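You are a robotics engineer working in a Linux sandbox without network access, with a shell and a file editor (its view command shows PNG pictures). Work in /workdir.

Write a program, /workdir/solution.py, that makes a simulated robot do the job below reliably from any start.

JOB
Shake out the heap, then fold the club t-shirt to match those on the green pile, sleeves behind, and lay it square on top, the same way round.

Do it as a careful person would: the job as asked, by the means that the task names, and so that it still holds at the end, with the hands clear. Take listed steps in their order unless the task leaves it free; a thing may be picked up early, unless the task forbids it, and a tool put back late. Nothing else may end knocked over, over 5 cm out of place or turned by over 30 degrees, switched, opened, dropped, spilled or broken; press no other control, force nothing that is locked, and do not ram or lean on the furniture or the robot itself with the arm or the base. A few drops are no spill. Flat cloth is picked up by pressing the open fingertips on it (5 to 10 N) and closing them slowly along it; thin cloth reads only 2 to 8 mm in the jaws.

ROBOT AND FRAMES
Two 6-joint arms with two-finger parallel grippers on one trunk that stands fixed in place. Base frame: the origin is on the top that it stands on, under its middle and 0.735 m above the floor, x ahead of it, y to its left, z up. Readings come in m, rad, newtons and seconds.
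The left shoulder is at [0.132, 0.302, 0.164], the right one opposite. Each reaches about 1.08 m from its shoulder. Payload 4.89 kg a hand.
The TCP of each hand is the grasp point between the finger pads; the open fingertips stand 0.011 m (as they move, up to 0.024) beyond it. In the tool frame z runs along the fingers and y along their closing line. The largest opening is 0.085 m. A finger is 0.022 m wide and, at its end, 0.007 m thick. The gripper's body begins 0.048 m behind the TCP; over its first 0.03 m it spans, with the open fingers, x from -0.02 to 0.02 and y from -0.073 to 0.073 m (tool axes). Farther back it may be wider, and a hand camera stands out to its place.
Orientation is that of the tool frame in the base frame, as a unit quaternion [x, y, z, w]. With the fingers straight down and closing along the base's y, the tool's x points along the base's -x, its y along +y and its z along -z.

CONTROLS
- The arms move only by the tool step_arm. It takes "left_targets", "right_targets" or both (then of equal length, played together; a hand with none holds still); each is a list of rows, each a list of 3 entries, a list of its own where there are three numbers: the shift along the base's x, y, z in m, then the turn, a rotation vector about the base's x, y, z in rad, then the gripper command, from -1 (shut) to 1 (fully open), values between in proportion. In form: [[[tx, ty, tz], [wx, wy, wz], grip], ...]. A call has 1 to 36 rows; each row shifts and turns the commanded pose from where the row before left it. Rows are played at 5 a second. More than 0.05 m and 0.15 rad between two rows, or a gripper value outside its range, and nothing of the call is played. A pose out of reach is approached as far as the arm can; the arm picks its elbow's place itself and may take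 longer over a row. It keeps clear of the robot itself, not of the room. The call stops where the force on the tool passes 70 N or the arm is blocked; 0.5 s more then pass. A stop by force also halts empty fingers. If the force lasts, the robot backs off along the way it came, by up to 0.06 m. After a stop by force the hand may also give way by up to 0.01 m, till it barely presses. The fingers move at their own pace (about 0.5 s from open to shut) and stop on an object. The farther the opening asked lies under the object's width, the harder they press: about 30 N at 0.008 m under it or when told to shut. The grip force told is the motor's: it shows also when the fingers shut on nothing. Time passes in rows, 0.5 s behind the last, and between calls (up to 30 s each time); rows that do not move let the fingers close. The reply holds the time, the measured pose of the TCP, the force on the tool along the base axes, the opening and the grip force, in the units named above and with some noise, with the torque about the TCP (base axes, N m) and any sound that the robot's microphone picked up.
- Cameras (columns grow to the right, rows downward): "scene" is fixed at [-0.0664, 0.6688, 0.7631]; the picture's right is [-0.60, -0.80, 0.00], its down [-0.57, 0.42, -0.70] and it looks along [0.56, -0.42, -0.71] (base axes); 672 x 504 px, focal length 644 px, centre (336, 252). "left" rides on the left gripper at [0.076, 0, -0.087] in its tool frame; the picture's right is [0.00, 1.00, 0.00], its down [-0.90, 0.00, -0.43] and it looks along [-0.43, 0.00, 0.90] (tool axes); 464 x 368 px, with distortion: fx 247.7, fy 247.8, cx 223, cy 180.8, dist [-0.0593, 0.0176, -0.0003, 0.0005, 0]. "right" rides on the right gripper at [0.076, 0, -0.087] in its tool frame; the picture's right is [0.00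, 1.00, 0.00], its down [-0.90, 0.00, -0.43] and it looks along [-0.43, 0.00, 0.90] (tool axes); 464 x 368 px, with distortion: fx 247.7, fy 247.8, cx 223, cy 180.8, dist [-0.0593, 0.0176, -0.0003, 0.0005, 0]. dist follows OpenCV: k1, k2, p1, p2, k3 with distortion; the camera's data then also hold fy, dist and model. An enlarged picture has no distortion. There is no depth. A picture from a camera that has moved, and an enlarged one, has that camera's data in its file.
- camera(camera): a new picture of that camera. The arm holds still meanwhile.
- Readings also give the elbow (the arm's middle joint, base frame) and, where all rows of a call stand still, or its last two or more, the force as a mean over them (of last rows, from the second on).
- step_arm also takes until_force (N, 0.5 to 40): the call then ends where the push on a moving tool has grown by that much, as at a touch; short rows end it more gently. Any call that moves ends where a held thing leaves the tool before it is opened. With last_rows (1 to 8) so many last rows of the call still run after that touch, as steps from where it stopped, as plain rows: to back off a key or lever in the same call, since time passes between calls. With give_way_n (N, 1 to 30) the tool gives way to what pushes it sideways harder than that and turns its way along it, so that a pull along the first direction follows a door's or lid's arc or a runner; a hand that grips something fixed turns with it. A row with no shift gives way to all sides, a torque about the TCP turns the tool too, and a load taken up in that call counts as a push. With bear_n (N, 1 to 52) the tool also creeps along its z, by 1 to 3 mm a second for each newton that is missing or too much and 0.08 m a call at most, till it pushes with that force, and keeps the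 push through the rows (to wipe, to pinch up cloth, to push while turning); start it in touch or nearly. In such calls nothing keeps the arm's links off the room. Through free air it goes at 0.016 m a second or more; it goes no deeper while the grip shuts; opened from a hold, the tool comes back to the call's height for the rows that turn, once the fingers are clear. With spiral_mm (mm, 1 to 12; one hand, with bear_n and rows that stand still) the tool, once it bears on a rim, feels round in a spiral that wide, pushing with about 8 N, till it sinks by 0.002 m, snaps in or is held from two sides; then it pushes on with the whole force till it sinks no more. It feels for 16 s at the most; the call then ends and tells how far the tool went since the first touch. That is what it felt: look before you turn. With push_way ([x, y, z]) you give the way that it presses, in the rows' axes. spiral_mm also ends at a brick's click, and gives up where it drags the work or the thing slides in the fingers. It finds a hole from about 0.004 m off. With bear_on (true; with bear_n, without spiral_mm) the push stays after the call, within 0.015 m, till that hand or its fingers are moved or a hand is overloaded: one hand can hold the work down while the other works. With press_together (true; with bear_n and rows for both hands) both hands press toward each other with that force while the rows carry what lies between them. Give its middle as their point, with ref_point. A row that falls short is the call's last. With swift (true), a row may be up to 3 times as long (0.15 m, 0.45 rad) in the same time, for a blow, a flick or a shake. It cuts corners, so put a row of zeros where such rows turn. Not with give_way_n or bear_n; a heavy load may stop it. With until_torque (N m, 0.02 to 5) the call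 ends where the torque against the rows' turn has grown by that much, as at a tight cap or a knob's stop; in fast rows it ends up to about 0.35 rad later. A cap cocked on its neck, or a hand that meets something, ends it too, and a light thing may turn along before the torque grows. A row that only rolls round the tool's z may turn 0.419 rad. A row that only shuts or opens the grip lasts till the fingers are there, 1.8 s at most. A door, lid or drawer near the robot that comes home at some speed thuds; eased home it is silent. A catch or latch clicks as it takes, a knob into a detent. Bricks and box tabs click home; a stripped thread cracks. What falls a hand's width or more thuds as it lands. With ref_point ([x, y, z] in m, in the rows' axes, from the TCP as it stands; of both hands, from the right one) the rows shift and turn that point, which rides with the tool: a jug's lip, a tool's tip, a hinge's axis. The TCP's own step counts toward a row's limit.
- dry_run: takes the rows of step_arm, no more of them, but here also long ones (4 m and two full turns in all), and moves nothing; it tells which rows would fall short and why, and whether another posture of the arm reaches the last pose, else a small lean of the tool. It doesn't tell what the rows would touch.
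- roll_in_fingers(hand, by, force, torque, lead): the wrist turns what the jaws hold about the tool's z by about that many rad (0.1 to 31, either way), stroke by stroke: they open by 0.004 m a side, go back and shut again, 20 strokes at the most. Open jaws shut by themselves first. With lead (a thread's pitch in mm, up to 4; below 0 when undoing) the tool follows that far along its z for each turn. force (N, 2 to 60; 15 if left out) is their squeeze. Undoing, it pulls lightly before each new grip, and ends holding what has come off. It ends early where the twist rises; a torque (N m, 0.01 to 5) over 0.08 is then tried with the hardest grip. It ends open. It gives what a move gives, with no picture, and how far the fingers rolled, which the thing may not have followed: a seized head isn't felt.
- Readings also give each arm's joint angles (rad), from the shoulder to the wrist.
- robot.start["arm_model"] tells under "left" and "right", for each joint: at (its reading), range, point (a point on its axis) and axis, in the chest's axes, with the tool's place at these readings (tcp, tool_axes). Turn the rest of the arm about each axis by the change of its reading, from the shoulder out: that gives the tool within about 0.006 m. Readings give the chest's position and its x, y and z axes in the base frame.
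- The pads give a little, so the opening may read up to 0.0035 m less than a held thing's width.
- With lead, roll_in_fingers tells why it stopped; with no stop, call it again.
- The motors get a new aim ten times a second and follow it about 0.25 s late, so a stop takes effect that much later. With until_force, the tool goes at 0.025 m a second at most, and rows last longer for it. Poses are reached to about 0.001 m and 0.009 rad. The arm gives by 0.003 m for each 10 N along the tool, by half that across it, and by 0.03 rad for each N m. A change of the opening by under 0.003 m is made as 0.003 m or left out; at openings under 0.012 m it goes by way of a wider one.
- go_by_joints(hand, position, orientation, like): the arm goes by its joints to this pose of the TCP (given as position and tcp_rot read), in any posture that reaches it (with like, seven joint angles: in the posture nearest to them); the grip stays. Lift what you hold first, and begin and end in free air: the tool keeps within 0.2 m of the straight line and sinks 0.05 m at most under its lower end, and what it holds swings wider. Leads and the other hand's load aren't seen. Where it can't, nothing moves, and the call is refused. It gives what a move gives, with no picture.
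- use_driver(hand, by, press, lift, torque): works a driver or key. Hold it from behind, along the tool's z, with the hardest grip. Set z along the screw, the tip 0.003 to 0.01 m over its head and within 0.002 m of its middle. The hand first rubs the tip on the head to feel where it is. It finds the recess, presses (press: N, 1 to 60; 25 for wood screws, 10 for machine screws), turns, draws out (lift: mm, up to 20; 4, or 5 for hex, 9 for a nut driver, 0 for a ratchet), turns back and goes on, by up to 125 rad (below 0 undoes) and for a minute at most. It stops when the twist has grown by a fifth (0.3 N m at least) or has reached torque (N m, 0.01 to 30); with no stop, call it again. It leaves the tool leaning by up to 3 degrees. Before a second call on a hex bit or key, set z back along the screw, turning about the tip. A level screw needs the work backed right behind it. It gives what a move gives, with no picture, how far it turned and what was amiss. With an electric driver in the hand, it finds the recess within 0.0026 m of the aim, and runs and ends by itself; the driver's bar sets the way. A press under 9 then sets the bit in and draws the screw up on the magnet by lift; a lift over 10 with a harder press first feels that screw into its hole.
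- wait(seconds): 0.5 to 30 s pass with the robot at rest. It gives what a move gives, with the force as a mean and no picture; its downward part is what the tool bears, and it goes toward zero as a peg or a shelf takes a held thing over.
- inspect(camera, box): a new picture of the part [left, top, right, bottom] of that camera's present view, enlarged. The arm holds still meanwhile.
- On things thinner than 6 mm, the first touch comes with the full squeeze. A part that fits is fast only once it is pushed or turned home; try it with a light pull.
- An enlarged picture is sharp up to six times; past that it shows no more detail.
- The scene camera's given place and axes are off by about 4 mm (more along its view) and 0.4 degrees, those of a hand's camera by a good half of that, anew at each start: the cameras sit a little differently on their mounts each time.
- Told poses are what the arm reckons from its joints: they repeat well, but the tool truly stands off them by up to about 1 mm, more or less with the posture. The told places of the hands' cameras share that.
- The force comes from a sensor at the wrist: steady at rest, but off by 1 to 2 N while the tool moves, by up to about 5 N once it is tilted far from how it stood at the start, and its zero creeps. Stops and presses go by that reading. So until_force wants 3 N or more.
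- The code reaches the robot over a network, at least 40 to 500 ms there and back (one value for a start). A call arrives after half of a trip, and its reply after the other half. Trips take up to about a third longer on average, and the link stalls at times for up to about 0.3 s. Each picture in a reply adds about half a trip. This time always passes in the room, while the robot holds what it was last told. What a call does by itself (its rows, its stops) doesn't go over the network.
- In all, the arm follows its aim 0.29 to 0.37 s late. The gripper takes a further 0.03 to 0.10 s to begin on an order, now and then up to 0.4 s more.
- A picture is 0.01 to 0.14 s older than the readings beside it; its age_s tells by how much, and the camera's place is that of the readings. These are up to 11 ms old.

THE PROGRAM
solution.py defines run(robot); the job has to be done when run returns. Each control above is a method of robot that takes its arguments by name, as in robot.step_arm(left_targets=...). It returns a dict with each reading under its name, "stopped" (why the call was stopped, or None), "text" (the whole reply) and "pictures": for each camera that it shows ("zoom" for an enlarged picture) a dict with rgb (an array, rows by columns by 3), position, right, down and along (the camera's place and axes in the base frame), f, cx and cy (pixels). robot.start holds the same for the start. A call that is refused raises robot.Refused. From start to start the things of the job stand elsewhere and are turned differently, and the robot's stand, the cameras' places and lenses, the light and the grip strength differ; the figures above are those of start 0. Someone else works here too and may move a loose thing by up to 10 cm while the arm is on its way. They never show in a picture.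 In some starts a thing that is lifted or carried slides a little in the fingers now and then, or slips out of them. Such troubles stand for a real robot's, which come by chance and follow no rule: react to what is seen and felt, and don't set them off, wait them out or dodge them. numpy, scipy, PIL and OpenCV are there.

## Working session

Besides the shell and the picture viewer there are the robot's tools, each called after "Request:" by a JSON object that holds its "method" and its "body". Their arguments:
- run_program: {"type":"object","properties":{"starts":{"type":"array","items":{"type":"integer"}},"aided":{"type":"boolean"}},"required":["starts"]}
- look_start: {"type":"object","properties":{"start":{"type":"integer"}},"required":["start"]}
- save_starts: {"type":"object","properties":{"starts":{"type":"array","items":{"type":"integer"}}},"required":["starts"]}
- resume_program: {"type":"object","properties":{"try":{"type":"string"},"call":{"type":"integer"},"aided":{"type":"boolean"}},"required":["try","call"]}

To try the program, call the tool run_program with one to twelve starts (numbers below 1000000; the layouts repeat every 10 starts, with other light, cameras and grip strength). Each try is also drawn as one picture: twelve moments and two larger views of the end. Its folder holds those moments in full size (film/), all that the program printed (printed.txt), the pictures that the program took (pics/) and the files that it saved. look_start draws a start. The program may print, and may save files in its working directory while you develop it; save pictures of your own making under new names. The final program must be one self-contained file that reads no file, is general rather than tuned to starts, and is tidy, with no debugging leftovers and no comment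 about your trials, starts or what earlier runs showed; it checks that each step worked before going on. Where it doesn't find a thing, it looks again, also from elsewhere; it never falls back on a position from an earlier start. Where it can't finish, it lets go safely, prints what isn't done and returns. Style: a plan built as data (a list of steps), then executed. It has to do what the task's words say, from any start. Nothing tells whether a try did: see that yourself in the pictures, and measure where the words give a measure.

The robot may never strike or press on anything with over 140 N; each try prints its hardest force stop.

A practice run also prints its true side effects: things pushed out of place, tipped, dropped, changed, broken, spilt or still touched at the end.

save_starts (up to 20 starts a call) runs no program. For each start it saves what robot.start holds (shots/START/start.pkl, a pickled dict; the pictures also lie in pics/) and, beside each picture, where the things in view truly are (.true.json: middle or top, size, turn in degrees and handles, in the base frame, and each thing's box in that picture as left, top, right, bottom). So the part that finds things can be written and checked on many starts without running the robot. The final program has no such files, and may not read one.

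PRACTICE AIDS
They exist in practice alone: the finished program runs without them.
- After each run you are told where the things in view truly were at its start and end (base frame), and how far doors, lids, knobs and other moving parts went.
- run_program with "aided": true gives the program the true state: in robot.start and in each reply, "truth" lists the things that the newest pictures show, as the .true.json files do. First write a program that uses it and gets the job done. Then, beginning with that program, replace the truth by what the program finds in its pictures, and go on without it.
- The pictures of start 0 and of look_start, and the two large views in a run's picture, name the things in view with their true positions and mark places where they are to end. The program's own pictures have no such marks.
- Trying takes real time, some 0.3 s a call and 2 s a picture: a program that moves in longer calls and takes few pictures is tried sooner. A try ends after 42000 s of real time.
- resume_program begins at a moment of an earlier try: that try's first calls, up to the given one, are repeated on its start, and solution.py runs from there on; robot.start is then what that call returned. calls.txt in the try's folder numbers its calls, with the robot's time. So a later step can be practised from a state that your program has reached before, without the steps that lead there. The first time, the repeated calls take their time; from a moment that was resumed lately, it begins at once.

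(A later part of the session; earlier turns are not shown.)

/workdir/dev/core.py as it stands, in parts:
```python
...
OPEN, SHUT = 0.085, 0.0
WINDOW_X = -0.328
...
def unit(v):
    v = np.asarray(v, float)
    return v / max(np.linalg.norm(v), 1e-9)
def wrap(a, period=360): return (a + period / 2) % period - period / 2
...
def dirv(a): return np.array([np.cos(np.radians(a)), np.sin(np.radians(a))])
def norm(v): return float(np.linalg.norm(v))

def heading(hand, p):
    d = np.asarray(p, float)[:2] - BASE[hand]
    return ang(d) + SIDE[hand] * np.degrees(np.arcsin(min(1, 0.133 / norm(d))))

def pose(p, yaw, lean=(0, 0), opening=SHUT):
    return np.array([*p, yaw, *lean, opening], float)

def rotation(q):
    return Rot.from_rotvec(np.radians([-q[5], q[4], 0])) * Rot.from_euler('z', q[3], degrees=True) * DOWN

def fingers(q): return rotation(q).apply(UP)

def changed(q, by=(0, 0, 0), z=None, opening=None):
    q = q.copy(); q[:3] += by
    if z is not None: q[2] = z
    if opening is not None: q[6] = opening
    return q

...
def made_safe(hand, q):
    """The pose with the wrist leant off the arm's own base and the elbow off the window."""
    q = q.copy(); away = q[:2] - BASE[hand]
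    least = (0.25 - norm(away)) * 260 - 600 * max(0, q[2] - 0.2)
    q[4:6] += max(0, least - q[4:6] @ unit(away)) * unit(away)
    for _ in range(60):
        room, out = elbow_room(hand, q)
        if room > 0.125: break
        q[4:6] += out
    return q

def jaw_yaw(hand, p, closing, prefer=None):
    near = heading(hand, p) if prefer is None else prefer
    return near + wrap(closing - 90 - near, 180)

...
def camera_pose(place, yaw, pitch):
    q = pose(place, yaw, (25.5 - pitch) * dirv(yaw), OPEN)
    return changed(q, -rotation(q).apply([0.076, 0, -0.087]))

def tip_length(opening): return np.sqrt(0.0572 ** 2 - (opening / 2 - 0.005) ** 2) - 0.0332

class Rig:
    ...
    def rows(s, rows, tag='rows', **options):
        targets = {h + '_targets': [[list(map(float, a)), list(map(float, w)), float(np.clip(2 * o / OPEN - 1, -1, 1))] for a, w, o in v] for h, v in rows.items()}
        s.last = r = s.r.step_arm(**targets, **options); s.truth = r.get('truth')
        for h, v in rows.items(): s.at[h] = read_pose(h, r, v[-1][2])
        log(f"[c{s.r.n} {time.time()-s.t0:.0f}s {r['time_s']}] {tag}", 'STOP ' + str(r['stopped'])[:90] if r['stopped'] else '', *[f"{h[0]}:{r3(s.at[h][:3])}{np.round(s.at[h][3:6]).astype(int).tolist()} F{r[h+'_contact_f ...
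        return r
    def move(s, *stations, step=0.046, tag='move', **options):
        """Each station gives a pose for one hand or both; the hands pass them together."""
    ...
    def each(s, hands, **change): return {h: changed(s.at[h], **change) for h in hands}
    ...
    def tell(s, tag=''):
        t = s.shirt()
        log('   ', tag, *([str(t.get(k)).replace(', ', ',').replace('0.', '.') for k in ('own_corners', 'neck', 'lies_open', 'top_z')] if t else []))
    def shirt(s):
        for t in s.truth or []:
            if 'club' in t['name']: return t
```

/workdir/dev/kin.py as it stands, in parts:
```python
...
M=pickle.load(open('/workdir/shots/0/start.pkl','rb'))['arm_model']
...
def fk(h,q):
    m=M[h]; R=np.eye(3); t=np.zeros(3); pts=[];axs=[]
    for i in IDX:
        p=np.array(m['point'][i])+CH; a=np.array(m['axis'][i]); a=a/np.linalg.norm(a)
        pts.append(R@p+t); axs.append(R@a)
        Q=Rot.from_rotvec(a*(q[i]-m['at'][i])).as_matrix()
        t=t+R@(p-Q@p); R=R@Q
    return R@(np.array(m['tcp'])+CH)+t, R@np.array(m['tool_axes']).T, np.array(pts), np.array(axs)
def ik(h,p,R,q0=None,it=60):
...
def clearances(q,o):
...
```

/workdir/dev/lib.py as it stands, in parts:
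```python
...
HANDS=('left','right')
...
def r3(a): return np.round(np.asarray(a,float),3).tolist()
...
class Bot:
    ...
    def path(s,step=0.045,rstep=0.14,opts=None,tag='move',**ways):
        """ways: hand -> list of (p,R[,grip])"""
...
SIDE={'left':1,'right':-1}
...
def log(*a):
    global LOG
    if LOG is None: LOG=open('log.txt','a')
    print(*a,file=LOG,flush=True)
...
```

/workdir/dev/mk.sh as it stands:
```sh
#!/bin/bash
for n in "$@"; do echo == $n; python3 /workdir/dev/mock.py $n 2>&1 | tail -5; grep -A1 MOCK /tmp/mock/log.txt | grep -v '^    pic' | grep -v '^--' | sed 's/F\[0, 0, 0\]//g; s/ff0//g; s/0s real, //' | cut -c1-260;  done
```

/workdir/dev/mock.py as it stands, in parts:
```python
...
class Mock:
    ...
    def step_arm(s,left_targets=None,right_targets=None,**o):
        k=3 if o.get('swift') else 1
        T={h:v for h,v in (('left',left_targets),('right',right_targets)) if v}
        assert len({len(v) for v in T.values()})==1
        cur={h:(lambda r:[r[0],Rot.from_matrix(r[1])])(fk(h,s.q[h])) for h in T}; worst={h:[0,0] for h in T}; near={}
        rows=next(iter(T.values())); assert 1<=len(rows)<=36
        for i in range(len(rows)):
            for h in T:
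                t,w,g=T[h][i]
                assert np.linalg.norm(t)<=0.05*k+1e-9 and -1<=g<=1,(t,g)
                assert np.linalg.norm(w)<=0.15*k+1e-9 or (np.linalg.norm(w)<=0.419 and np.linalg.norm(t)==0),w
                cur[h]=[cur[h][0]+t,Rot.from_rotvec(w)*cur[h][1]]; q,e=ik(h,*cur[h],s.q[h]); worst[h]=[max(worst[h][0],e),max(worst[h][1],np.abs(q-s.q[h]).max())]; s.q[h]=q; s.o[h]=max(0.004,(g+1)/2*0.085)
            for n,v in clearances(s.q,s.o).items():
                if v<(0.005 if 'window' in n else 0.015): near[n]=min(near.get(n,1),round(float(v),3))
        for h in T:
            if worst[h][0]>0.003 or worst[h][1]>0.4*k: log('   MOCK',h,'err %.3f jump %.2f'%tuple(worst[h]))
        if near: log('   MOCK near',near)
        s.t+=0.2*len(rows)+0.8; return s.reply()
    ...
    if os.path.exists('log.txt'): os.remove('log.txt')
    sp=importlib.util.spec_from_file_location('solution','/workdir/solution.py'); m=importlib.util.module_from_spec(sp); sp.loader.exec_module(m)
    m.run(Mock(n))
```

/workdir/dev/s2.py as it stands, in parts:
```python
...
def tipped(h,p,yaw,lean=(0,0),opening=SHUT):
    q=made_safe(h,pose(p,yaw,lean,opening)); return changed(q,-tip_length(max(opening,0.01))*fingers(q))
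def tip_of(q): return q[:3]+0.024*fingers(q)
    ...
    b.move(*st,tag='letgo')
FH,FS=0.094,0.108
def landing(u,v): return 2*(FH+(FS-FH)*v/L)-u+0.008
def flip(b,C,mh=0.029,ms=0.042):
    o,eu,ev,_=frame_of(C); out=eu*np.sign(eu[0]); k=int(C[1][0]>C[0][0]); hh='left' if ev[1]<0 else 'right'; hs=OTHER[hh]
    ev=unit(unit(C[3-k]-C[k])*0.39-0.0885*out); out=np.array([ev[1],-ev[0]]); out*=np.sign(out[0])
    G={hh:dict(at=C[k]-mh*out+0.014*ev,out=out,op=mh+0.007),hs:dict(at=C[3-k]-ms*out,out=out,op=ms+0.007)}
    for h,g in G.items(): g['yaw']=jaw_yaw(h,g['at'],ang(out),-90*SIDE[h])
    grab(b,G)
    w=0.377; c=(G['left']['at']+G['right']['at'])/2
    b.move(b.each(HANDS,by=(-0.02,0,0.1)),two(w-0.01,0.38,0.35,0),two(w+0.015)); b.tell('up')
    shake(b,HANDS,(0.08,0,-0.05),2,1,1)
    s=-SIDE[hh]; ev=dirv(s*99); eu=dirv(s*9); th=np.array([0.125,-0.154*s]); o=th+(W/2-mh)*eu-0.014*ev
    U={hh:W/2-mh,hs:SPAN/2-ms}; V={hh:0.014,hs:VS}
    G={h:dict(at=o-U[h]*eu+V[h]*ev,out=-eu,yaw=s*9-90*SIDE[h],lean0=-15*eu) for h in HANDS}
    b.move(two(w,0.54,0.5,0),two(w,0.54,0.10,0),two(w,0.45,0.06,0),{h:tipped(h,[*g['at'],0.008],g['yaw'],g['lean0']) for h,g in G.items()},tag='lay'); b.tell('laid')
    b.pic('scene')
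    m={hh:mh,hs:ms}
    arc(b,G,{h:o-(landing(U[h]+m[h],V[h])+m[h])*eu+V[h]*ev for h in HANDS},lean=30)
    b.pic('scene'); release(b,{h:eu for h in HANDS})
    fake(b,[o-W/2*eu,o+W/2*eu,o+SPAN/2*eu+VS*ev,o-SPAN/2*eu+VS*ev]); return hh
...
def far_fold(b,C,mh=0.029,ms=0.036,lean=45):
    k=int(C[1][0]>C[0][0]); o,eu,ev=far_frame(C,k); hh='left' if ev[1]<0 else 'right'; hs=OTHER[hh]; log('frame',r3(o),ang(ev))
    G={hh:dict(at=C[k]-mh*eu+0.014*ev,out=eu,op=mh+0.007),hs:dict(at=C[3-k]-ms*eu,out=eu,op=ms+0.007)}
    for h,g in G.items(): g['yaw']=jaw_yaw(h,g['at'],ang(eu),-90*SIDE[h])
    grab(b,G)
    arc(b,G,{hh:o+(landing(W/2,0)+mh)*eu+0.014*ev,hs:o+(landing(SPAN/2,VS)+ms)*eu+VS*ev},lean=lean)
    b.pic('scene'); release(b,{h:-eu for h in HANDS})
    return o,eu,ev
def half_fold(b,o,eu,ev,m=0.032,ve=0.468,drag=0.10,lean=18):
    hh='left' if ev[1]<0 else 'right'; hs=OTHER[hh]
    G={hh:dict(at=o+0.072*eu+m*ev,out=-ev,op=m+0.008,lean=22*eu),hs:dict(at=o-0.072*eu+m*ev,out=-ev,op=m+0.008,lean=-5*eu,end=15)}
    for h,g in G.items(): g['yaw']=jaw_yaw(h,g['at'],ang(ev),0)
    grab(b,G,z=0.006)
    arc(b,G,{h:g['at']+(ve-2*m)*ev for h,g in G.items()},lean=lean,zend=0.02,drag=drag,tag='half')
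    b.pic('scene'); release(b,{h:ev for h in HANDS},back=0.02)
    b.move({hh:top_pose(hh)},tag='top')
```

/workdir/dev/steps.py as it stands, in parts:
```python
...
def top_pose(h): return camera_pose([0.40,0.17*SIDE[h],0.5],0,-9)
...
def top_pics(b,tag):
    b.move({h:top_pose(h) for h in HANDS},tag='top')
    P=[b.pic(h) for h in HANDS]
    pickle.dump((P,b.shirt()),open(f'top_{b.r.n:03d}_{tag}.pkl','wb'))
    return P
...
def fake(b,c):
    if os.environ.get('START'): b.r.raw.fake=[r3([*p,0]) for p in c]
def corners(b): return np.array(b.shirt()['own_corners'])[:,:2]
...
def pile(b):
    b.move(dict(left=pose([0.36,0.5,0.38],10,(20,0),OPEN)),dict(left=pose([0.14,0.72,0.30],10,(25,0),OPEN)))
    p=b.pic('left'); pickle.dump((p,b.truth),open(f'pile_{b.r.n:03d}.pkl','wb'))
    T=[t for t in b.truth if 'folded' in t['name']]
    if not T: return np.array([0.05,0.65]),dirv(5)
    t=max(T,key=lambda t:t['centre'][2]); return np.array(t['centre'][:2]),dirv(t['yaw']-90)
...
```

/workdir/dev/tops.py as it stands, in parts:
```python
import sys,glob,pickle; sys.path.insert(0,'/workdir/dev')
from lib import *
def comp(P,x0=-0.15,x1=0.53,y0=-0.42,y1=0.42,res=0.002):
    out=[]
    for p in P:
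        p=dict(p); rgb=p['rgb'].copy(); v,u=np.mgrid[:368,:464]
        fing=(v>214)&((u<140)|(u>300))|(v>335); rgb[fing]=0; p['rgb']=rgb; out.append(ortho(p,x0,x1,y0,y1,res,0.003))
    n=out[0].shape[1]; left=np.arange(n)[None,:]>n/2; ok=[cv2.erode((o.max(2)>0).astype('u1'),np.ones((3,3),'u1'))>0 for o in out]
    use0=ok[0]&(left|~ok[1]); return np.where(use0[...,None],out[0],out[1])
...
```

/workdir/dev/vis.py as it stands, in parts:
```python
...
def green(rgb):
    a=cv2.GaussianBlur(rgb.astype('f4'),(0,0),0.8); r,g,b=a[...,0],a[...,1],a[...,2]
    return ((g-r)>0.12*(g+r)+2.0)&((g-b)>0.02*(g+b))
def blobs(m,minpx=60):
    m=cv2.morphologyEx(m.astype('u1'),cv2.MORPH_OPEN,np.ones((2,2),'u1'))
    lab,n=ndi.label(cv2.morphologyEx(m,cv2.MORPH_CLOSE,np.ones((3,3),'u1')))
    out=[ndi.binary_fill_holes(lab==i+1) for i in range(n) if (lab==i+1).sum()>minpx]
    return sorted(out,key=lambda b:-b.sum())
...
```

```bash
cd /workdir
sed -i "s/if v<(0.005 if 'window' in n else 0.015)/if v<(0.005 if 'window' in n else 0.012 if 'table' in n else 0.025)/" dev/mock.py
python3 - <<'E'
s=open('/workdir/dev/s2.py').read()
s=s.replace("FH,FS=0.094,0.108","W=0.345; L=0.478\nFH,FS=0.097,0.11")
s=s.replace("lean0=-15*eu)","lean0=-8*eu*(h==hs))").replace("th=np.array([0.125,-0.154*s])","th=np.array([0.122,-0.160*s])")
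s=s.replace("o=th+(W/2-mh)*eu-0.014*ev","o=th+(W/2-mh)*eu-0.014*ev; slack=0.018")
s=s.replace("{h:o-(landing(U[h]+m[h],V[h])+m[h])*eu+V[h]*ev for h in HANDS}","{h:o-(landing(U[h]+m[h],V[h])+m[h]+slack)*eu+V[h]*ev for h in HANDS}")
s=s.replace("g['yaw']=jaw_yaw(h,g['at'],ang(ev),0)","g['yaw']=jaw_yaw(h,g['at'],ang(ev),-180*SIDE[h])").replace("ve=0.468,drag=0.10","ve=0.462,drag=0.085")
s=s.replace("o+0.072*eu","o+0.07*eu").replace("o-0.072*eu","o-0.07*eu")
s+='''
from tops import comp
def mask_points(P,res=0.002):
    im=comp(P,res=res); m=blobs(green(im))[0]; return np.argwhere(m)*res+[-0.15,-0.42]
def box(pts,toward):
    (c,(w,l),a)=cv2.minAreaRect(pts.astype('f4')); a=toward+wrap(a-toward,90); ev=dirv(a); eu=dirv(a-90)
    u=np.percentile(pts@eu,[1,99]); v=np.percentile(pts@ev,[0.5,99.5]); log('box',round(a),r3(u),r3(v),'size',r3([u[1]-u[0],v[1]-v[0]]))
    return u.mean()*eu+v.mean()*ev,a,u[1]-u[0],v[1]-v[0]
def slide(b,h,c,a,c2,a2,force=5,lean=(0,0),lift=True):
    yaw=jaw_yaw(h,c,a+90,heading(h,c)-(a2-a)/2); q=tipped(h,[*c,0.03],yaw,lean,0.08)
    b.move({h:changed(q,z=0.15)},{h:q},tag='down')
    b.rows({h:[(STILL,STILL,0.08)]*5},'bear',bear_n=force); b.tell('borne')
    n=int(max(norm(c2-c)/0.015,abs(a2-a)/6))+1; t=tip_of(b.at[h])[:2]
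    b.rows({h:[(np.r_[(c2-c)/n,0],(0,0,np.radians(a2-a)/n),0.08)]*n},'slide',bear_n=force); b.tell('slid')
    if lift: b.move(b.each([h],by=(0,0,0.1)))
EDGE=0.467
def edge_take(b,c,a,l,over=0.05,op=0.07):
    y=c[1]+(EDGE-c[0])*np.tan(np.radians(a)); q=pose([EDGE+0.004+tip_length(op),y,op/2-0.012],90,(90,0),op)
    b.move(dict(left=pose([0.5,y+0.05,0.3],70,(55,0),op)),dict(left=changed(q,(0.05,0,0.08))),dict(left=changed(q,(0.02,0,0))),dict(left=q),tag='edge')
    p=c-0.005*dirv(a); slide(b,'right',p,a,p+[EDGE+over-(c[0]+l/2),0],a,lean=(-8,-12),lift=False)
    zoom(b)
    g=changed(q,(0.024-tip_length(op),0,0),z=0.005,opening=SHUT)
    b.move(*[dict(left=q+(g-q)*t) for t in (0.25,0.5,0.75,1,1)],tag='grip'); b.tell('gripped')
    b.move(b.each(['right'],by=(0,0,0.06)),dict(right=pose([0.36,-0.2,0.3],30,(0,0),OPEN)))
    return y
def zoom(b,p=None,cam='scene',r=110):
    pic=b.r.start.get('pictures',{}).get('scene') or b.pic('scene')
def flip_carry(b,y,pc,fw,depth=0.045,length=0.24):
    R=length-depth; f=np.array([EDGE-R+0.02,y]); way=[]
    for th in (15,30,45,60,75):
        way.append(tipped('left',[f[0]+R*np.cos(np.radians(th))+0.01,y,R*np.sin(np.radians(th))+0.012],90,(90-th,0)))
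    z=R+0.085; yaw=90+ang(fw)
    way+=[tipped('left',[0.34,y+0.03,z],90),tipped('left',[0.36,0.5,z],90),tipped('left',[*(pc+0.17*fw),z],yaw)]
    b.move(*[dict(left=q) for q in way],tag='carry'); b.tell('hung'); b.pic('scene'); b.pic('right')
    end=pc-fw*(0.122-depth); way=[]
    for d,zz,ln in ((0.16,R+0.02,0),(0.11,R+0.015,15),(0.04,R-0.03,30),(-0.03,0.10,42)):
        way.append(tipped('left',[*(pc+d*fw),zz],yaw,-ln*fw))
    way.append(tipped('left',[*end,0.054],yaw,-48*fw))
    b.move(*[dict(left=q) for q in way],tag='drape',step=0.03); b.tell('draped'); b.pic('scene')
    q=b.at['left']; zt=fingers(q); up=np.r_[fw*np.cos(np.radians(48)),np.sin(np.radians(48))]; o=changed(q,0.01*up,opening=0.022)
    b.move(dict(left=o),dict(left=o),dict(left=o),dict(left=changed(o,np.r_[-0.05*fw,0.012])),dict(left=changed(o,np.r_[-0.06*fw,0.1])),tag='letgo',step=0.025); b.tell('left')
'''
open('/workdir/dev/s2.py','w').write(s)
E
cat > solution.py <<'E'
import sys; sys.path.insert(0,'/workdir/dev')
from s2 import *
def run(robot):
    b=Rig(robot); fake(b,[[.404,.141],[.113,.161],[-.031,-.21],[.464,-.217]]); MOCK=os.environ.get('START')
    if MOCK: b.move({h:top_pose(h) for h in HANDS})
    if not b.shirt(): b.pic('left')
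    flip(b,corners(b)); top_pics(b,'near')
    o,eu,ev=far_fold(b,corners(b)); P=top_pics(b,'far')
    if not MOCK:
        pts=mask_points(P); c,a,w,l=box(pts,ang(ev)); v=(pts-c)@dirv(a); hem=pts[v<v.min()+0.05].mean(0); ev=unit(pts[v>v.max()-0.12].mean(0)-hem); eu=np.array([ev[1],-ev[0]]); eu*=np.sign(eu[0])
        o=hem+ev*np.percentile((pts-hem)@ev,0.4); log('strip',r3(o),ang(ev))
    half_fold(b,o,eu,ev); P=top_pics(b,'half')
    c,a,w,l=(o+0.27*ev,ang(ev),0.21,0.24) if MOCK else box(mask_points(P),ang(ev))
    slide(b,'right',c,a,np.array([0.315,0.08]),0); P=top_pics(b,'turned')
    c,a,w,l=(np.array([0.315,0.08]),0,0.21,0.24) if MOCK else box(mask_points(P),0)
    pc,fw=pile(b); b.move(dict(left=pose([0.36,0.5,0.38],30,(10,0),OPEN)))
    y=edge_take(b,c,a,l); flip_carry(b,y,pc,fw,length=l)
    b.move(dict(left=pose([0.05,0.74,0.3],60,(0,0),OPEN)),dict(left=pose([0.14,0.72,0.30],10,(25,0),OPEN))); b.pic('left')
    b.move(dict(left=pose([0.30,0.68,0.20],0,(70,0),OPEN))); b.pic('left')
    print('real',round(time.time()-b.t0),'calls',b.r.n)
E
bash dev/mk.sh 0
```

```text
== 0
real 7 calls 56
   MOCK near {'left.hand-window': -0.007}
[c50 6s 126.0] drape  l:[-.044,.642,.07][95,-48,-4] F[0,0,0] o.004
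   MOCK near {'left.hand-window': -0.061, 'left.w2-window': -0.047, 'left.w1-window': -0.006, 'left.fore-window': -0.004}
[c52 6s 129.2] letgo  l:[-.098,.637,.177][95,-48,-4] F[0,0,0] o.022
   MOCK near {'left.w2-window': -0.01, 'left.hand-window': -0.023}
[c53 7s 133.0] move  l:[.14,.72,.3][10,25,0] F[0,0,0] o.085
   MOCK near {'left.cam-fore': 0.015}
[c55 7s 135.4] move  l:[.3,.68,.2][0,70,0] F[0,0,0] o.085
```

```bash
cd /workdir; python3 - <<'E'
s=open('/workdir/dev/core.py').read()
s=s.replace("""        q[4:6] += out
    return q""","""        q[4:6] += out
    while q[0] - 0.242 * fingers(q)[0] < WINDOW_X + 0.10 and q[4] < 40: q[4] += 1
    return q""")
open('/workdir/dev/core.py','w').write(s)
s=open('/workdir/dev/s2.py').read()
s=s.replace("(0.11,R+0.015,15),(0.04,R-0.03,30),(-0.03,0.10,42)","(0.11,R+0.015,12),(0.04,R-0.03,24),(-0.03,0.10,30)").replace("0.054],yaw,-48*fw","0.058],yaw,-30*fw").replace("np.radians(48)","np.radians(30)")
s=s.replace("np.r_[-0.05*fw,0.012]","np.r_[-0.03*fw,0.025]").replace("np.r_[-0.06*fw,0.1]","np.r_[-0.04*fw,0.11]").replace("end=pc-fw*(0.122-depth)","end=pc-fw*(0.122-depth+0.005)")
open('/workdir/dev/s2.py','w').write(s)
s=open('/workdir/solution.py').read()
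s=s.replace("pose([0.30,0.68,0.20],0,(70,0),OPEN)","pose([0.28,0.68,0.16],0,(55,0),OPEN)")
open('/workdir/solution.py','w').write(s)
s=open('/workdir/dev/steps.py').read()
s=s.replace("return np.array([0.05,0.65]),dirv(5)","return np.array([0.0,0.66]),dirv(5)")
open('/workdir/dev/steps.py','w').write(s)
E
bash dev/mk.sh 0; cut -c1-200 /tmp/mock/log.txt | grep -v '^    ' | tail -32
```

```text
== 0
real 7 calls 56
   MOCK near {'left.hand-window': -0.005, 'left.w2-window': 0.003}
[c52 7s 129.0] letgo  l:[-.125,.649,.194][95,-25,-3] F[0,0,0] o.022
   MOCK near {'left.cam-fore': 0.02}
[c55 7s 134.6] move  l:[.28,.68,.16][0,55,0] F[0,0,0] o.085
frame [0.265, 0.149] -98.26341655426471
[c14 2s 36.4] down  l:[.423,.112,.031][-98,0,0] F[0,0,0] o.036 r:[.455,-.264,.03][82,0,0] F[0,0,0] o.043
[c15 2s 38.8] press  l:[.405,.114,.03][-98,0,0] F[0,0,0] o.004 r:[.433,-.261,.03][82,0,0] F[0,0,0] o.004
[c16 3s 42.0] fold  l:[.304,.129,.035][-98,-45,6] F[0,0,0] o.004 r:[.192,-.216,.036][82,-30,25] F[0,0,0] o.004
[c18 3s 44.8] letgo  l:[.246,.137,.162][-98,-41,1] F[0,0,0] o.04 r:[.138,-.201,.165][82,-30,25] F[0,0,0] o.04
[c19 3s 48.8] top  l:[.413,.17,.385][0,34,0] F[0,0,0] o.085 r:[.413,-.17,.385][0,34,0] F[0,0,0] o.085
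[c22 4s 55.8] down  l:[.341,.126,.031][-188,22,-3] F[0,0,0] o.04 r:[.192,.147,.033][172,-5,1] F[0,0,0] o.04
[c23 4s 58.2] press  l:[.338,.106,.031][-188,22,-3] F[0,0,0] o.004 r:[.19,.127,.033][172,-5,1] F[0,0,0] o.004
[c24 4s 64.2] half  l:[.293,-.211,.047][-188,19,-21] F[0,0,0] o.004 r:[.146,-.183,.05][172,-2,0] F[0,0,0] o.004
[c26 5s 67.0] letgo  l:[.297,-.243,.178][-188,19,-21] F[0,0,0] o.04 r:[.141,-.206,.184][172,9,13] F[0,0,0] o.04
[c27 5s 72.4] top  l:[.413,.17,.385][0,34,0] F[0,0,0] o.085
[c28 5s 77.6] top  l:[.413,.17,.385][0,34,0] F[0,0,0] o.085 r:[.413,-.17,.385][0,34,0] F[0,0,0] o.085
[c31 5s 82.4] down  r:[.226,-.118,.042][-98,0,0] F[0,0,0] o.08
[c32 5s 84.2] bear  r:[.226,-.118,.042][-98,0,0] F[0,0,0] o.08
[c33 5s 88.4] slide  r:[.315,.08,.042][0,0,0] F[0,0,0] o.08
[c34 6s 89.8] move  r:[.315,.08,.142][0,0,0] F[0,0,0] o.08
[c35 6s 92.2] top  l:[.413,.17,.385][0,34,0] F[0,0,0] o.085 r:[.413,-.17,.385][0,34,0] F[0,0,0] o.085
[c38 6s 96.8] move  l:[.14,.72,.3][10,25,0] F[0,0,0] o.085
[c40 6s 99.4] move  l:[.36,.5,.38][30,10,0] F[0,0,0] o.085
[c41 6s 103.8] edge  l:[.486,.08,.023][90,90,0] F[0,0,0] o.07
[c42 6s 106.8] down  r:[.308,.078,.042][0,-8,-12] F[0,0,0] o.08
[c43 6s 108.6] bear  r:[.308,.078,.042][0,-8,-12] F[0,0,0] o.08
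[c44 6s 110.6] slide  r:[.39,.078,.042][0,-8,-12] F[0,0,0] o.08
[c45 6s 112.4] grip  l:[.495,.08,.005][90,90,0] F[0,0,0] o.004
[c46 6s 115.2] move  r:[.36,-.2,.3][30,0,0] F[0,0,0] o.085
[c47 7s 121.4] carry  l:[.169,.675,.304][95,0,0] F[0,0,0] o.004
[c50 7s 126.0] drape  l:[-.094,.652,.079][95,-30,-3] F[0,0,0] o.004
   MOCK near {'left.hand-window': -0.005, 'left.w2-window': 0.003}
[c52 7s 129.0] letgo  l:[-.125,.649,.194][95,-25,-3] F[0,0,0] o.022
[c53 7s 132.4] move  l:[.14,.72,.3][10,25,0] F[0,0,0] o.085
   MOCK near {'left.cam-fore': 0.02}
[c55 7s 134.6] move  l:[.28,.68,.16][0,55,0] F[0,0,0] o.085
```

```bash
cd /workdir; python3 - <<'E'
s=open('/workdir/dev/s2.py').read()
s=s.replace("lean=(-8,-12),lift=False","lean=(-10,0),lift=False").replace("q=tipped(h,[*c,0.03],yaw,lean,0.08)","q=tipped(h,[*c,0.022],yaw,lean,0.08)")
s=s.replace("    zoom(b)\n","    b.pic('left'); b.pic('scene')\n")
s=s.replace("b.tell('hung'); b.pic('scene'); b.pic('right')","b.tell('hung'); b.move(dict(right=camera_pose([0.50,0.36,0.25],128,72))); b.pic('right')")
s=s.replace("b.tell('draped'); b.pic('scene')","b.tell('draped'); b.pic('right')").replace("b.tell('left')","b.tell('left'); b.pic('right'); b.move(dict(right=top_pose('right')))")
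s=s.replace("    b.pic('scene')\n    m=","    m=").replace("b.pic('scene'); release","release")
open('/workdir/dev/s2.py','w').write(s)
E
bash dev/mk.sh 0
```

```text
== 0
real 8 calls 56
   MOCK near {'L.upper-R.hand': 0.024}
[c38 6s 105.2] down  r:[.308,.08,.034][0,-10,0] F[0,0,0] o.08
   MOCK near {'L.upper-R.w2': 0.01, 'L.upper-R.hand': 0.008, 'L.elbow-R.hand': -0.002, 'L.elbow-R.w2': 0.001}
[c40 6s 109.0] slide  r:[.39,.08,.034][0,-10,0] F[0,0,0] o.08
   MOCK near {'L.upper-R.w2': 0.008, 'L.upper-R.hand': 0.008, 'L.elbow-R.w2': -0.002, 'L.elbow-R.hand': -0.003}
[c43 6s 111.6] grip  l:[.495,.08,.005][90,90,0] F[0,0,0] o.004
   MOCK near {'L.upper-R.w2': 0.007, 'L.upper-R.hand': 0.005, 'L.elbow-R.w2': -0.005, 'L.elbow-R.hand': -0.008}
[c44 6s 114.4] move  r:[.36,-.2,.3][30,0,0] F[0,0,0] o.085
   MOCK near {'left.hand-window': -0.005, 'left.w2-window': 0.003}
[c50 7s 131.6] letgo  l:[-.125,.649,.194][95,-25,-3] F[0,0,0] o.022
   MOCK near {'left.w2-window': 0.003, 'left.hand-window': -0.004}
[c52 7s 136.4] move  r:[.413,-.17,.385][0,34,0] F[0,0,0] o.085
   MOCK near {'left.cam-fore': 0.02}
[c55 8s 142.0] move  l:[.28,.68,.16][0,55,0] F[0,0,0] o.085
```

```bash
cd /workdir; cat > /tmp/c2.py <<'E'
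import sys; sys.path.insert(0,'/tmp')
from cal import *
def conf2(h,qs):
    qq=np.array(M[h]['at'],float); P,Q,_,_=fk(h,qq); a=pose(P,0)
    for q in qs:
        for t in np.linspace(0,1,20):
            s=a+t*(q-a); qq,e=ik(h,s[:3],rotation(s),qq)
        a=q
    return qq,e
for y in (-0.02,0.02,0.06,0.12,0.2):
  for tl,az in ((90,0),(80,0),(80,20)):
    l,e=conf2('left',[pose([0.5,y+0.05,0.3],70,(55,0)),pose([0.495,y,0.02],90+az,tl*dirv(az))])
    out=[]
    for yaw,lean in ((0,(0,0)),(0,(-10,0)),(90,(0,-20)),(60,(5,-20))):
        r,_=conf2('right',[pose([0.39,y,0.034],yaw,lean)])
        c=clearances(dict(left=l,right=r),dict(left=.07,right=.08)); k=min((k for k in c if 'table' not in k),key=c.get); out.append((k,round(c[k],3)))
    print(y,tl,az,round(e,3),np.round(l[3],2),out)
E
python3 /tmp/c2.py | sed 's/np.float64//g'
```

```text
-0.02 90 0 0.0 0.44 [('L.elbow-R.hand', (0.032)), ('L.elbow-R.hand', (0.035)), ('left.hand-fore', (0.067)), ('left.hand-fore', (0.067))]
-0.02 80 0 0.0 0.65 [('L.elbow-R.w2', (0.038)), ('L.elbow-R.w2', (0.04)), ('L.knuckle-R.knuckle', (0.058)), ('left.hand-fore', (0.068))]
-0.02 80 20 0.0 1.0 [('left.hand-fore', (0.064)), ('left.hand-fore', (0.064)), ('L.knuckle-R.knuckle', (0.06)), ('left.hand-fore', (0.064))]
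0.02 90 0 0.0 0.64 [('L.elbow-R.w2', (0.01)), ('L.elbow-R.w2', (0.018)), ('left.hand-fore', (0.068)), ('left.hand-fore', (0.068))]
0.02 80 0 0.0 0.8 [('L.elbow-R.hand', (0.019)), ('L.elbow-R.hand', (0.023)), ('L.knuckle-R.knuckle', (0.058)), ('left.hand-fore', (0.068))]
0.02 80 20 0.0 1.09 [('left.hand-fore', (0.065)), ('left.hand-fore', (0.065)), ('L.knuckle-R.knuckle', (0.06)), ('left.hand-fore', (0.065))]
0.06 90 0 0.0 0.78 [('L.elbow-R.hand', (-0.01)), ('L.elbow-R.w2', (0.004)), ('L.knuckle-R.knuckle', (0.069)), ('right.hand-fore', (0.069))]
0.06 80 0 0.0 0.91 [('L.elbow-R.hand', (0.005)), ('L.elbow-R.hand', (0.012)), ('L.knuckle-R.knuckle', (0.058)), ('right.hand-fore', (0.069))]
0.06 80 20 0.0 1.17 [('L.elbow-R.hand', (0.061)), ('left.hand-fore', (0.065)), ('L.knuckle-R.knuckle', (0.06)), ('left.hand-fore', (0.065))]
0.12 90 0 0.0 0.93 [('L.elbow-R.hand', (-0.033)), ('L.upper-R.hand', (-0.011)), ('L.elbow-R.w2', (0.055)), ('L.elbow-R.w2', (0.054))]
0.12 80 0 0.0 1.05 [('L.elbow-R.hand', (-0.007)), ('L.upper-R.hand', (0.003)), ('L.knuckle-R.knuckle', (0.058)), ('L.knuckle-R.knuckle', (0.069))]
0.12 80 20 0.0 1.25 [('L.elbow-R.hand', (0.046)), ('L.upper-R.hand', (0.044)), ('L.knuckle-R.knuckle', (0.06)), ('left.hand-fore', (0.067))]
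0.2 90 0 0.0 1.08 [('L.upper-R.hand', (-0.044)), ('L.upper-R.hand', (-0.049)), ('L.elbow-R.hand', (0.033)), ('L.elbow-R.hand', (0.03))]
0.2 80 0 0.0 1.18 [('L.upper-R.hand', (-0.013)), ('L.upper-R.hand', (-0.027)), ('L.elbow-R.hand', (0.056)), ('L.elbow-R.hand', (0.057))]
0.2 80 20 0.0 1.34 [('L.upper-R.hand', (0.021)), ('L.upper-R.hand', (0.004)), ('L.knuckle-R.knuckle', (0.06)), ('left.hand-fore', (0.068))]
```

```bash
cd /workdir; python3 - <<'E'
s=open('/workdir/dev/s2.py').read()
s=s.replace("force=5,lean=(0,0),lift=True):","force=5,lean=(0,0),lift=True,across=90,op=0.08):").replace("jaw_yaw(h,c,a+90,heading(h,c)-(a2-a)/2); q=tipped(h,[*c,0.022],yaw,lean,0.08)","jaw_yaw(h,c,a+across,heading(h,c)-(a2-a)/2); q=tipped(h,[*c,0.022],yaw,lean,op)")
s=s.replace("(STILL,STILL,0.08)]*5","(STILL,STILL,op)]*5").replace("/n),0.08)]*n","/n),op)]*n").replace("lean=(-10,0),lift=False","lean=(0,-20),lift=False,across=0,op=0.05").replace("q,(0.05,0,0.08)","q,(0.025,0,0.09)").replace("q,(0.02,0,0)","q,(0.015,0,0)")
s=s.replace("b.each(['right'],by=(0,0,0.06))","b.each(['right'],by=(0,-0.02,0.05))")
open('/workdir/dev/s2.py','w').write(s)
E
sed -i 's/0.315,0.08/0.315,0.06/g' solution.py; bash dev/mk.sh 0
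```

```text
== 0
real 8 calls 56
   MOCK near {'left.hand-window': -0.005, 'left.w2-window': 0.003}
[c50 7s 132.8] letgo  l:[-.125,.649,.194][95,-25,-3] F[0,0,0] o.022
   MOCK near {'left.w2-window': 0.003, 'left.hand-window': -0.004}
[c52 7s 137.6] move  r:[.413,-.17,.385][0,34,0] F[0,0,0] o.085
   MOCK near {'left.cam-fore': 0.02}
[c55 8s 143.2] move  l:[.28,.68,.16][0,55,0] F[0,0,0] o.085
```

Request:
{"method": "resume_program", "body": {"try": "011_start0", "call": 49, "aided": true}}

```text
start 0: the program ran to its end; ended at 297 s after 55 calls; force stops 0; side effects: none; picture: runs/013_start0/film.png
truly, at the start (base frame, m): green club t-shirt middle [0.289, 0.454, 0.03], its own corners (two of the hem, then the upper outer ends) [[0.24, 0.516, 0.002], [0.264, 0.437, 0.005], [0.229, 0.392, 0.001], [0.298, 0.558, 0.001]], the middle of its top edge [0.354, 0.375, 0.009], 17% lying open
truly, at the end (base frame, m): green club t-shirt middle [0.321, 0.052, 0.011], its own corners (two of the hem, then the upper outer ends) [[0.437, -0.016, 0.015], [0.429, 0.064, 0.005], [0.366, 0.057, 0.021], [0.358, 0.038, 0.007]], the middle of its top edge [0.443, 0.04, 0.002], 29% lying open; folded green t-shirt middle [0.057, 0.632, 0.031], turned 92.0 degrees; folded green t-shirt middle [0.049, 0.627, 0.01], turned 89.0 degrees
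real 592 calls 55
```

```bash
cd /workdir; cut -c1-230 runs/013_start0/log.txt | grep -v '^    pic right'; ls runs/013_start0/pics | grep png | tr '\n' ' '; python3 dev/tops.py 0.0012 2 runs/013_start0/top_*.pkl
```

```text
[c1 17s 154.7] down  l:[.392,.127,.03][-94,0,0] F[.0,-.7,-.1] o.0364 r:[.445,-.216,.028][86,0,0] F[.2,.3,.3] o.0496
[c2 32s 157.2] press  l:[.376,.128,.027][-94,0,0] F[2.3,-1.0,7.1] o.0032 r:[.423,-.214,.026][86,0,0] F[2.3,.3,6.8] o.0041
    pinched [[.379,.144,.013],[.107,.166,.019],[-.03,-.211,.008],[.424,-.214,.002]] [.193,-.302,.002] .92 .021
[c3 66s 161.1] move  l:[.328,.196,.576][-90,0,10] F[.0,-1.6,-.1] o.0032 r:[.328,-.196,.577][90,0,-10] F[-.6,1.5,-1.1] o.0041
    up [[.329,.209,.56],[.372,.221,.249],[.297,-.05,.077],[.329,-.191,.553]] [.333,-.199,.297] .11 .574
[c4 85s 163.8] shake  l:[.328,.196,.576][-90,0,10] F[1.1,-1.1,-.6] o.0032 r:[.328,-.197,.577][90,0,-10] F[-.1,1.2,.0] o.0041
[c5 143s 170.5] lay  l:[.122,.161,.033][-99,0,0] F[.2,-.5,1.1] o.0032 r:[-.018,-.188,.031][81,-8,1] F[1.2,.7,.2] o.0041
    laid [[.125,.177,.02],[.425,.134,.009],[.474,-.245,-.012],[-.013,-.188,.008]] [.204,-.306,.002] .95 .028
[c6 190s 174.9] fold  l:[.2,.147,.039][-99,29,-4] F[.9,-.1,1.1] o.0032 r:[.201,-.223,.038][81,30,-5] F[-.1,-1.0,.8] o.0041
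    fold [[.196,.164,.027],[.425,.134,.009],[.475,-.245,-.011],[.19,-.22,.017]] [.203,-.306,.002] .79 .033
[c7 206s 178.0] letgo  l:[.253,.139,.17][-99,29,-5] F[1.0,.3,.3] o.0405 r:[.255,-.231,.17][81,30,-5] F[.0,-.8,-.9] o.04
[c8 208s 181.5] top  l:[.413,.17,.384][0,35,0] F[.7,-.3,.1] o.0853 r:[.413,-.17,.385][0,34,0] F[.8,-.7,-.2] o.0853
    pic left [[.205,.164,.018],[.425,.134,.009],[.475,-.245,-.011],[.201,-.222,.009]] [.203,-.306,.002] .8 .026
frame [0.253, 0.151] -95.58459015671806
[c11 214s 186.3] down  l:[.413,.121,.03][-96,0,0] F[-.3,.3,.8] o.0356 r:[.46,-.243,.029][85,0,0] F[-.5,1.3,-.1] o.0428
[c12 238s 188.8] press  l:[.396,.122,.026][-96,0,0] F[1.8,-1.0,5.9] o.0036 r:[.44,-.241,.026][85,0,0] F[2.6,.0,7.4] o.002
    pinched [[.208,.164,.018],[.399,.138,.006],[.453,-.246,.001],[.208,-.223,.009]] [.212,-.308,.002] .77 .026
[c13 284s 192.6] fold  l:[.292,.133,.033][-96,-44,4] F[-1.0,.0,-.4] o.0036 r:[.196,-.218,.034][84,-29,25] F[1.1,1.3,.3] o.002
    fold [[.208,.165,.018],[.308,.148,.02],[.217,-.234,.02],[.206,-.222,.003]] [.211,-.308,.002] .56 .03
[c14 309s 195.5] letgo  l:[.233,.139,.16][-96,-41,-1] F[-1.2,.0,-.6] o.0407 r:[.143,-.203,.164][84,-29,25] F[1.4,1.7,-.9] o.04
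[c15 313s 199.6] top  l:[.414,.171,.386][0,35,0] F[1.0,-.1,.8] o.0853 r:[.414,-.17,.385][0,34,0] F[.5,-1.1,-.1] o.0853
    pic left [[.207,.164,.018],[.282,.146,.014],[.215,-.232,.029],[.194,-.223,.008]] [.199,-.308,.002] .55 .033
box -99 [-0.346, -0.129] [-0.194, 0.266] size [0.217, 0.46]
strip [0.253, 0.155] -97.06413746073426
[c18 322s 206.7] down  l:[.33,.134,.032][-187,22,-3] F[.1,-.2,2.6] o.0405 r:[.182,.152,.033][173,-5,1] F[-.1,.8,.2] o.0416
[c19 349s 209.2] press  l:[.326,.115,.029][-187,22,-3] F[1.2,2.0,6.7] o.0041 r:[.18,.132,.029][173,-5,1] F[.0,3.0,6.7] o.0043
    pinched [[.196,.132,.02],[.275,.141,.023],[.216,-.227,.029],[.195,-.219,.008]] [.2,-.305,.002] .53 .033
[c20 428s 216.1] half  l:[.287,-.205,.045][-187,20,-20] F[.8,.1,1.3] o.0036 r:[.14,-.18,.047][173,-2,0] F[-.4,.8,.4] o.0043
    half [[.154,-.181,.038],[.243,-.201,.038],[.219,-.159,.023],[.199,-.15,.006]] [.202,-.235,.002] .29 .052
[c21 455s 218.9] letgo  l:[.292,-.237,.177][-187,19,-20] F[.9,.4,.9] o.0405 r:[.136,-.204,.181][173,9,14] F[1.2,-1.3,-.9] o.0405
[c22 461s 224.5] top  l:[.414,.17,.386][0,34,0] F[1.2,.1,.9] o.0848
[c23 464s 229.9] top  l:[.414,.17,.384][0,34,0] F[1.0,-1.0,.5] o.0848 r:[.413,-.169,.386][0,34,0] F[.4,-1.4,-.1] o.0832
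    pic left [[.147,-.229,.015],[.227,-.222,.005],[.219,-.158,.024],[.2,-.15,.006]] [.202,-.235,.002] .29 .04
box -98 [-0.339, -0.116] [-0.034, 0.204] size [0.223, 0.238]
[c26 471s 234.6] down  r:[.214,-.115,.034][-98,0,0] F[.1,.2,.6] o.0804
[c27 487s 236.5] bear  r:[.214,-.116,.027][-98,0,0] F[.0,.2,1.0] o.0804
    borne [[.147,-.229,.015],[.227,-.222,.004],[.22,-.157,.023],[.2,-.149,.007]] [.202,-.235,.002] .29 .04
[c28 535s 240.7] slide  r:[.316,.062,.02][0,0,0] F[-.7,-1.6,4.3] o.0816
    slid [[.436,-.015,.015],[.429,.064,.005],[.365,.058,.02],[.359,.038,.007]] [.443,.041,.002] .29 .04
[c29 548s 242.3] move  r:[.315,.061,.119][0,0,0] F[.5,-.2,-.6] o.0804
[c30 549s 244.7] top  l:[.414,.17,.386][0,35,0] F[1.4,.1,.7] o.0848 r:[.413,-.17,.385][0,34,0] F[.5,-1.0,-.2] o.0832
    pic left [[.437,-.016,.015],[.429,.064,.005],[.366,.057,.021],[.358,.038,.007]] [.443,.04,.002] .29 .039
box -8 [-0.201, 0.011] [0.197, 0.438] size [0.212, 0.24]
[c33 553s 249.5] move  l:[.14,.719,.3][10,25,0] F[.9,-.6,.9] o.0848
    pic left [[.437,-.016,.015],[.429,.064,.005],[.366,.057,.021],[.358,.038,.007]] [.443,.04,.002] .29 .039
[c35 555s 252.1] move  l:[.36,.5,.38][30,10,0] F[.2,-.8,.4] o.0848
[c36 559s 256.9] edge  l:[.486,.03,.023][90,90,0] F[1.7,1.7,-.7] o.072
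[c37 561s 260.2] down  r:[.328,.031,.162][78,2,-18] F[-1.3,.9,.1] o.0504
   SHORT right 0.122 0.091 time_s: 260.2
left_position: [0.4866, 0.0301, 0.0229]
left_tcp_rot: [0.502, -0.5, -0.499, 0.499]
left_contact_force: [1.3, 1.5, -0.7]
left_ft_torque: [0.08, 0.14, 0.32]
left_opening: 0.072
left_finger_force: 0.0
left_joint angles: [0.353, 1.272, 0.0, 0.735, 0.44, 1.215, 1.574]
left_elbow: [0.4389, 0.2729, 0.289]
right_position: [0.3283, 0.0313, 0.1625]
right_tcp_rot: [-0.618, 0.77, 0.133, 0.088]
right_contact_force: 
[c38 562s 262.1] bear  r:[.328,.034,.153][77,2,-18] F[-1.2,1.5,.3] o.0504
    borne [[.437,-.016,.015],[.429,.064,.005],[.366,.057,.021],[.358,.038,.007]] [.443,.04,.002] .29 .039
[c39 563s 263.1] slide  r:[.328,.034,.154][77,2,-18] F[-1.0,1.7,.0] o.0504
    slid [[.437,-.016,.015],[.429,.064,.005],[.366,.057,.021],[.358,.038,.007]] [.443,.04,.002] .29 .039
    pic left [[.437,-.016,.015],[.429,.064,.005],[.366,.057,.021],[.358,.038,.007]] [.443,.04,.002] .29 .039
    pic scene [[.437,-.016,.015],[.429,.064,.005],[.366,.057,.021],[.358,.038,.007]] [.443,.04,.002] .29 .039
[c42 566s 265.6] grip  l:[.487,.03,.023][90,90,0] F[1.6,1.6,-.1] o.0528
   SHORT left 0.02 0.005 
    gripped [[.437,-.016,.015],[.429,.064,.005],[.366,.057,.021],[.358,.038,.007]] [.443,.04,.002] .29 .039
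[c43 568s 268.3] move  r:[.359,-.2,.3][30,0,0] F[.0,.3,-.3] o.0848
[c44 573s 274.7] carry  l:[.227,.637,.304][92,0,0] F[.0,-.7,.2] o.0
    hung [[.437,-.016,.015],[.429,.064,.005],[.366,.057,.021],[.358,.038,.007]] [.443,.04,.002] .29 .039
[c45 577s 278.6] move  r:[.428,.451,.244][128,28,-36] F[-1.1,1.3,-.3] o.0848
[c47 581s 282.9] drape  l:[-.037,.629,.079][92,-30,-1] F[-1.3,-.2,.5] o.0
    draped [[.437,-.016,.015],[.429,.064,.005],[.366,.057,.021],[.358,.038,.007]] [.443,.04,.002] .29 .039
[c49 584s 286.0] letgo  l:[-.068,.628,.194][92,-30,-1] F[-.4,.4,-1.0] o.022
    left [[.437,-.016,.015],[.429,.064,.005],[.366,.057,.021],[.358,.038,.007]] [.443,.04,.002] .29 .039
[c51 587s 290.9] move  r:[.414,-.17,.385][0,34,0] F[1.3,-.6,-.1] o.0848
[c52 590s 294.3] move  l:[.14,.72,.3][10,25,0] F[.4,.1,.3] o.0853
    pic left [[.437,-.016,.015],[.429,.064,.005],[.366,.057,.021],[.358,.038,.007]] [.443,.04,.002] .29 .039
[c54 592s 296.8] move  l:[.28,.68,.16][0,55,0] F[.9,.6,.3] o.0853
    pic left [[.437,-.016,.015],[.429,.064,.005],[.366,.057,.021],[.358,.038,.007]] [.443,.04,.002] .29 .039
068_right.png 080_left.png 081_right.png 088_left.png 089_right.png 098_left.png 099_right.png 106_left.png 107_right.png 110_left.png 117_left.png 118_scene.png 124_right.png 126_right.png 128_right.png 132_left.png 134_left.png 
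```

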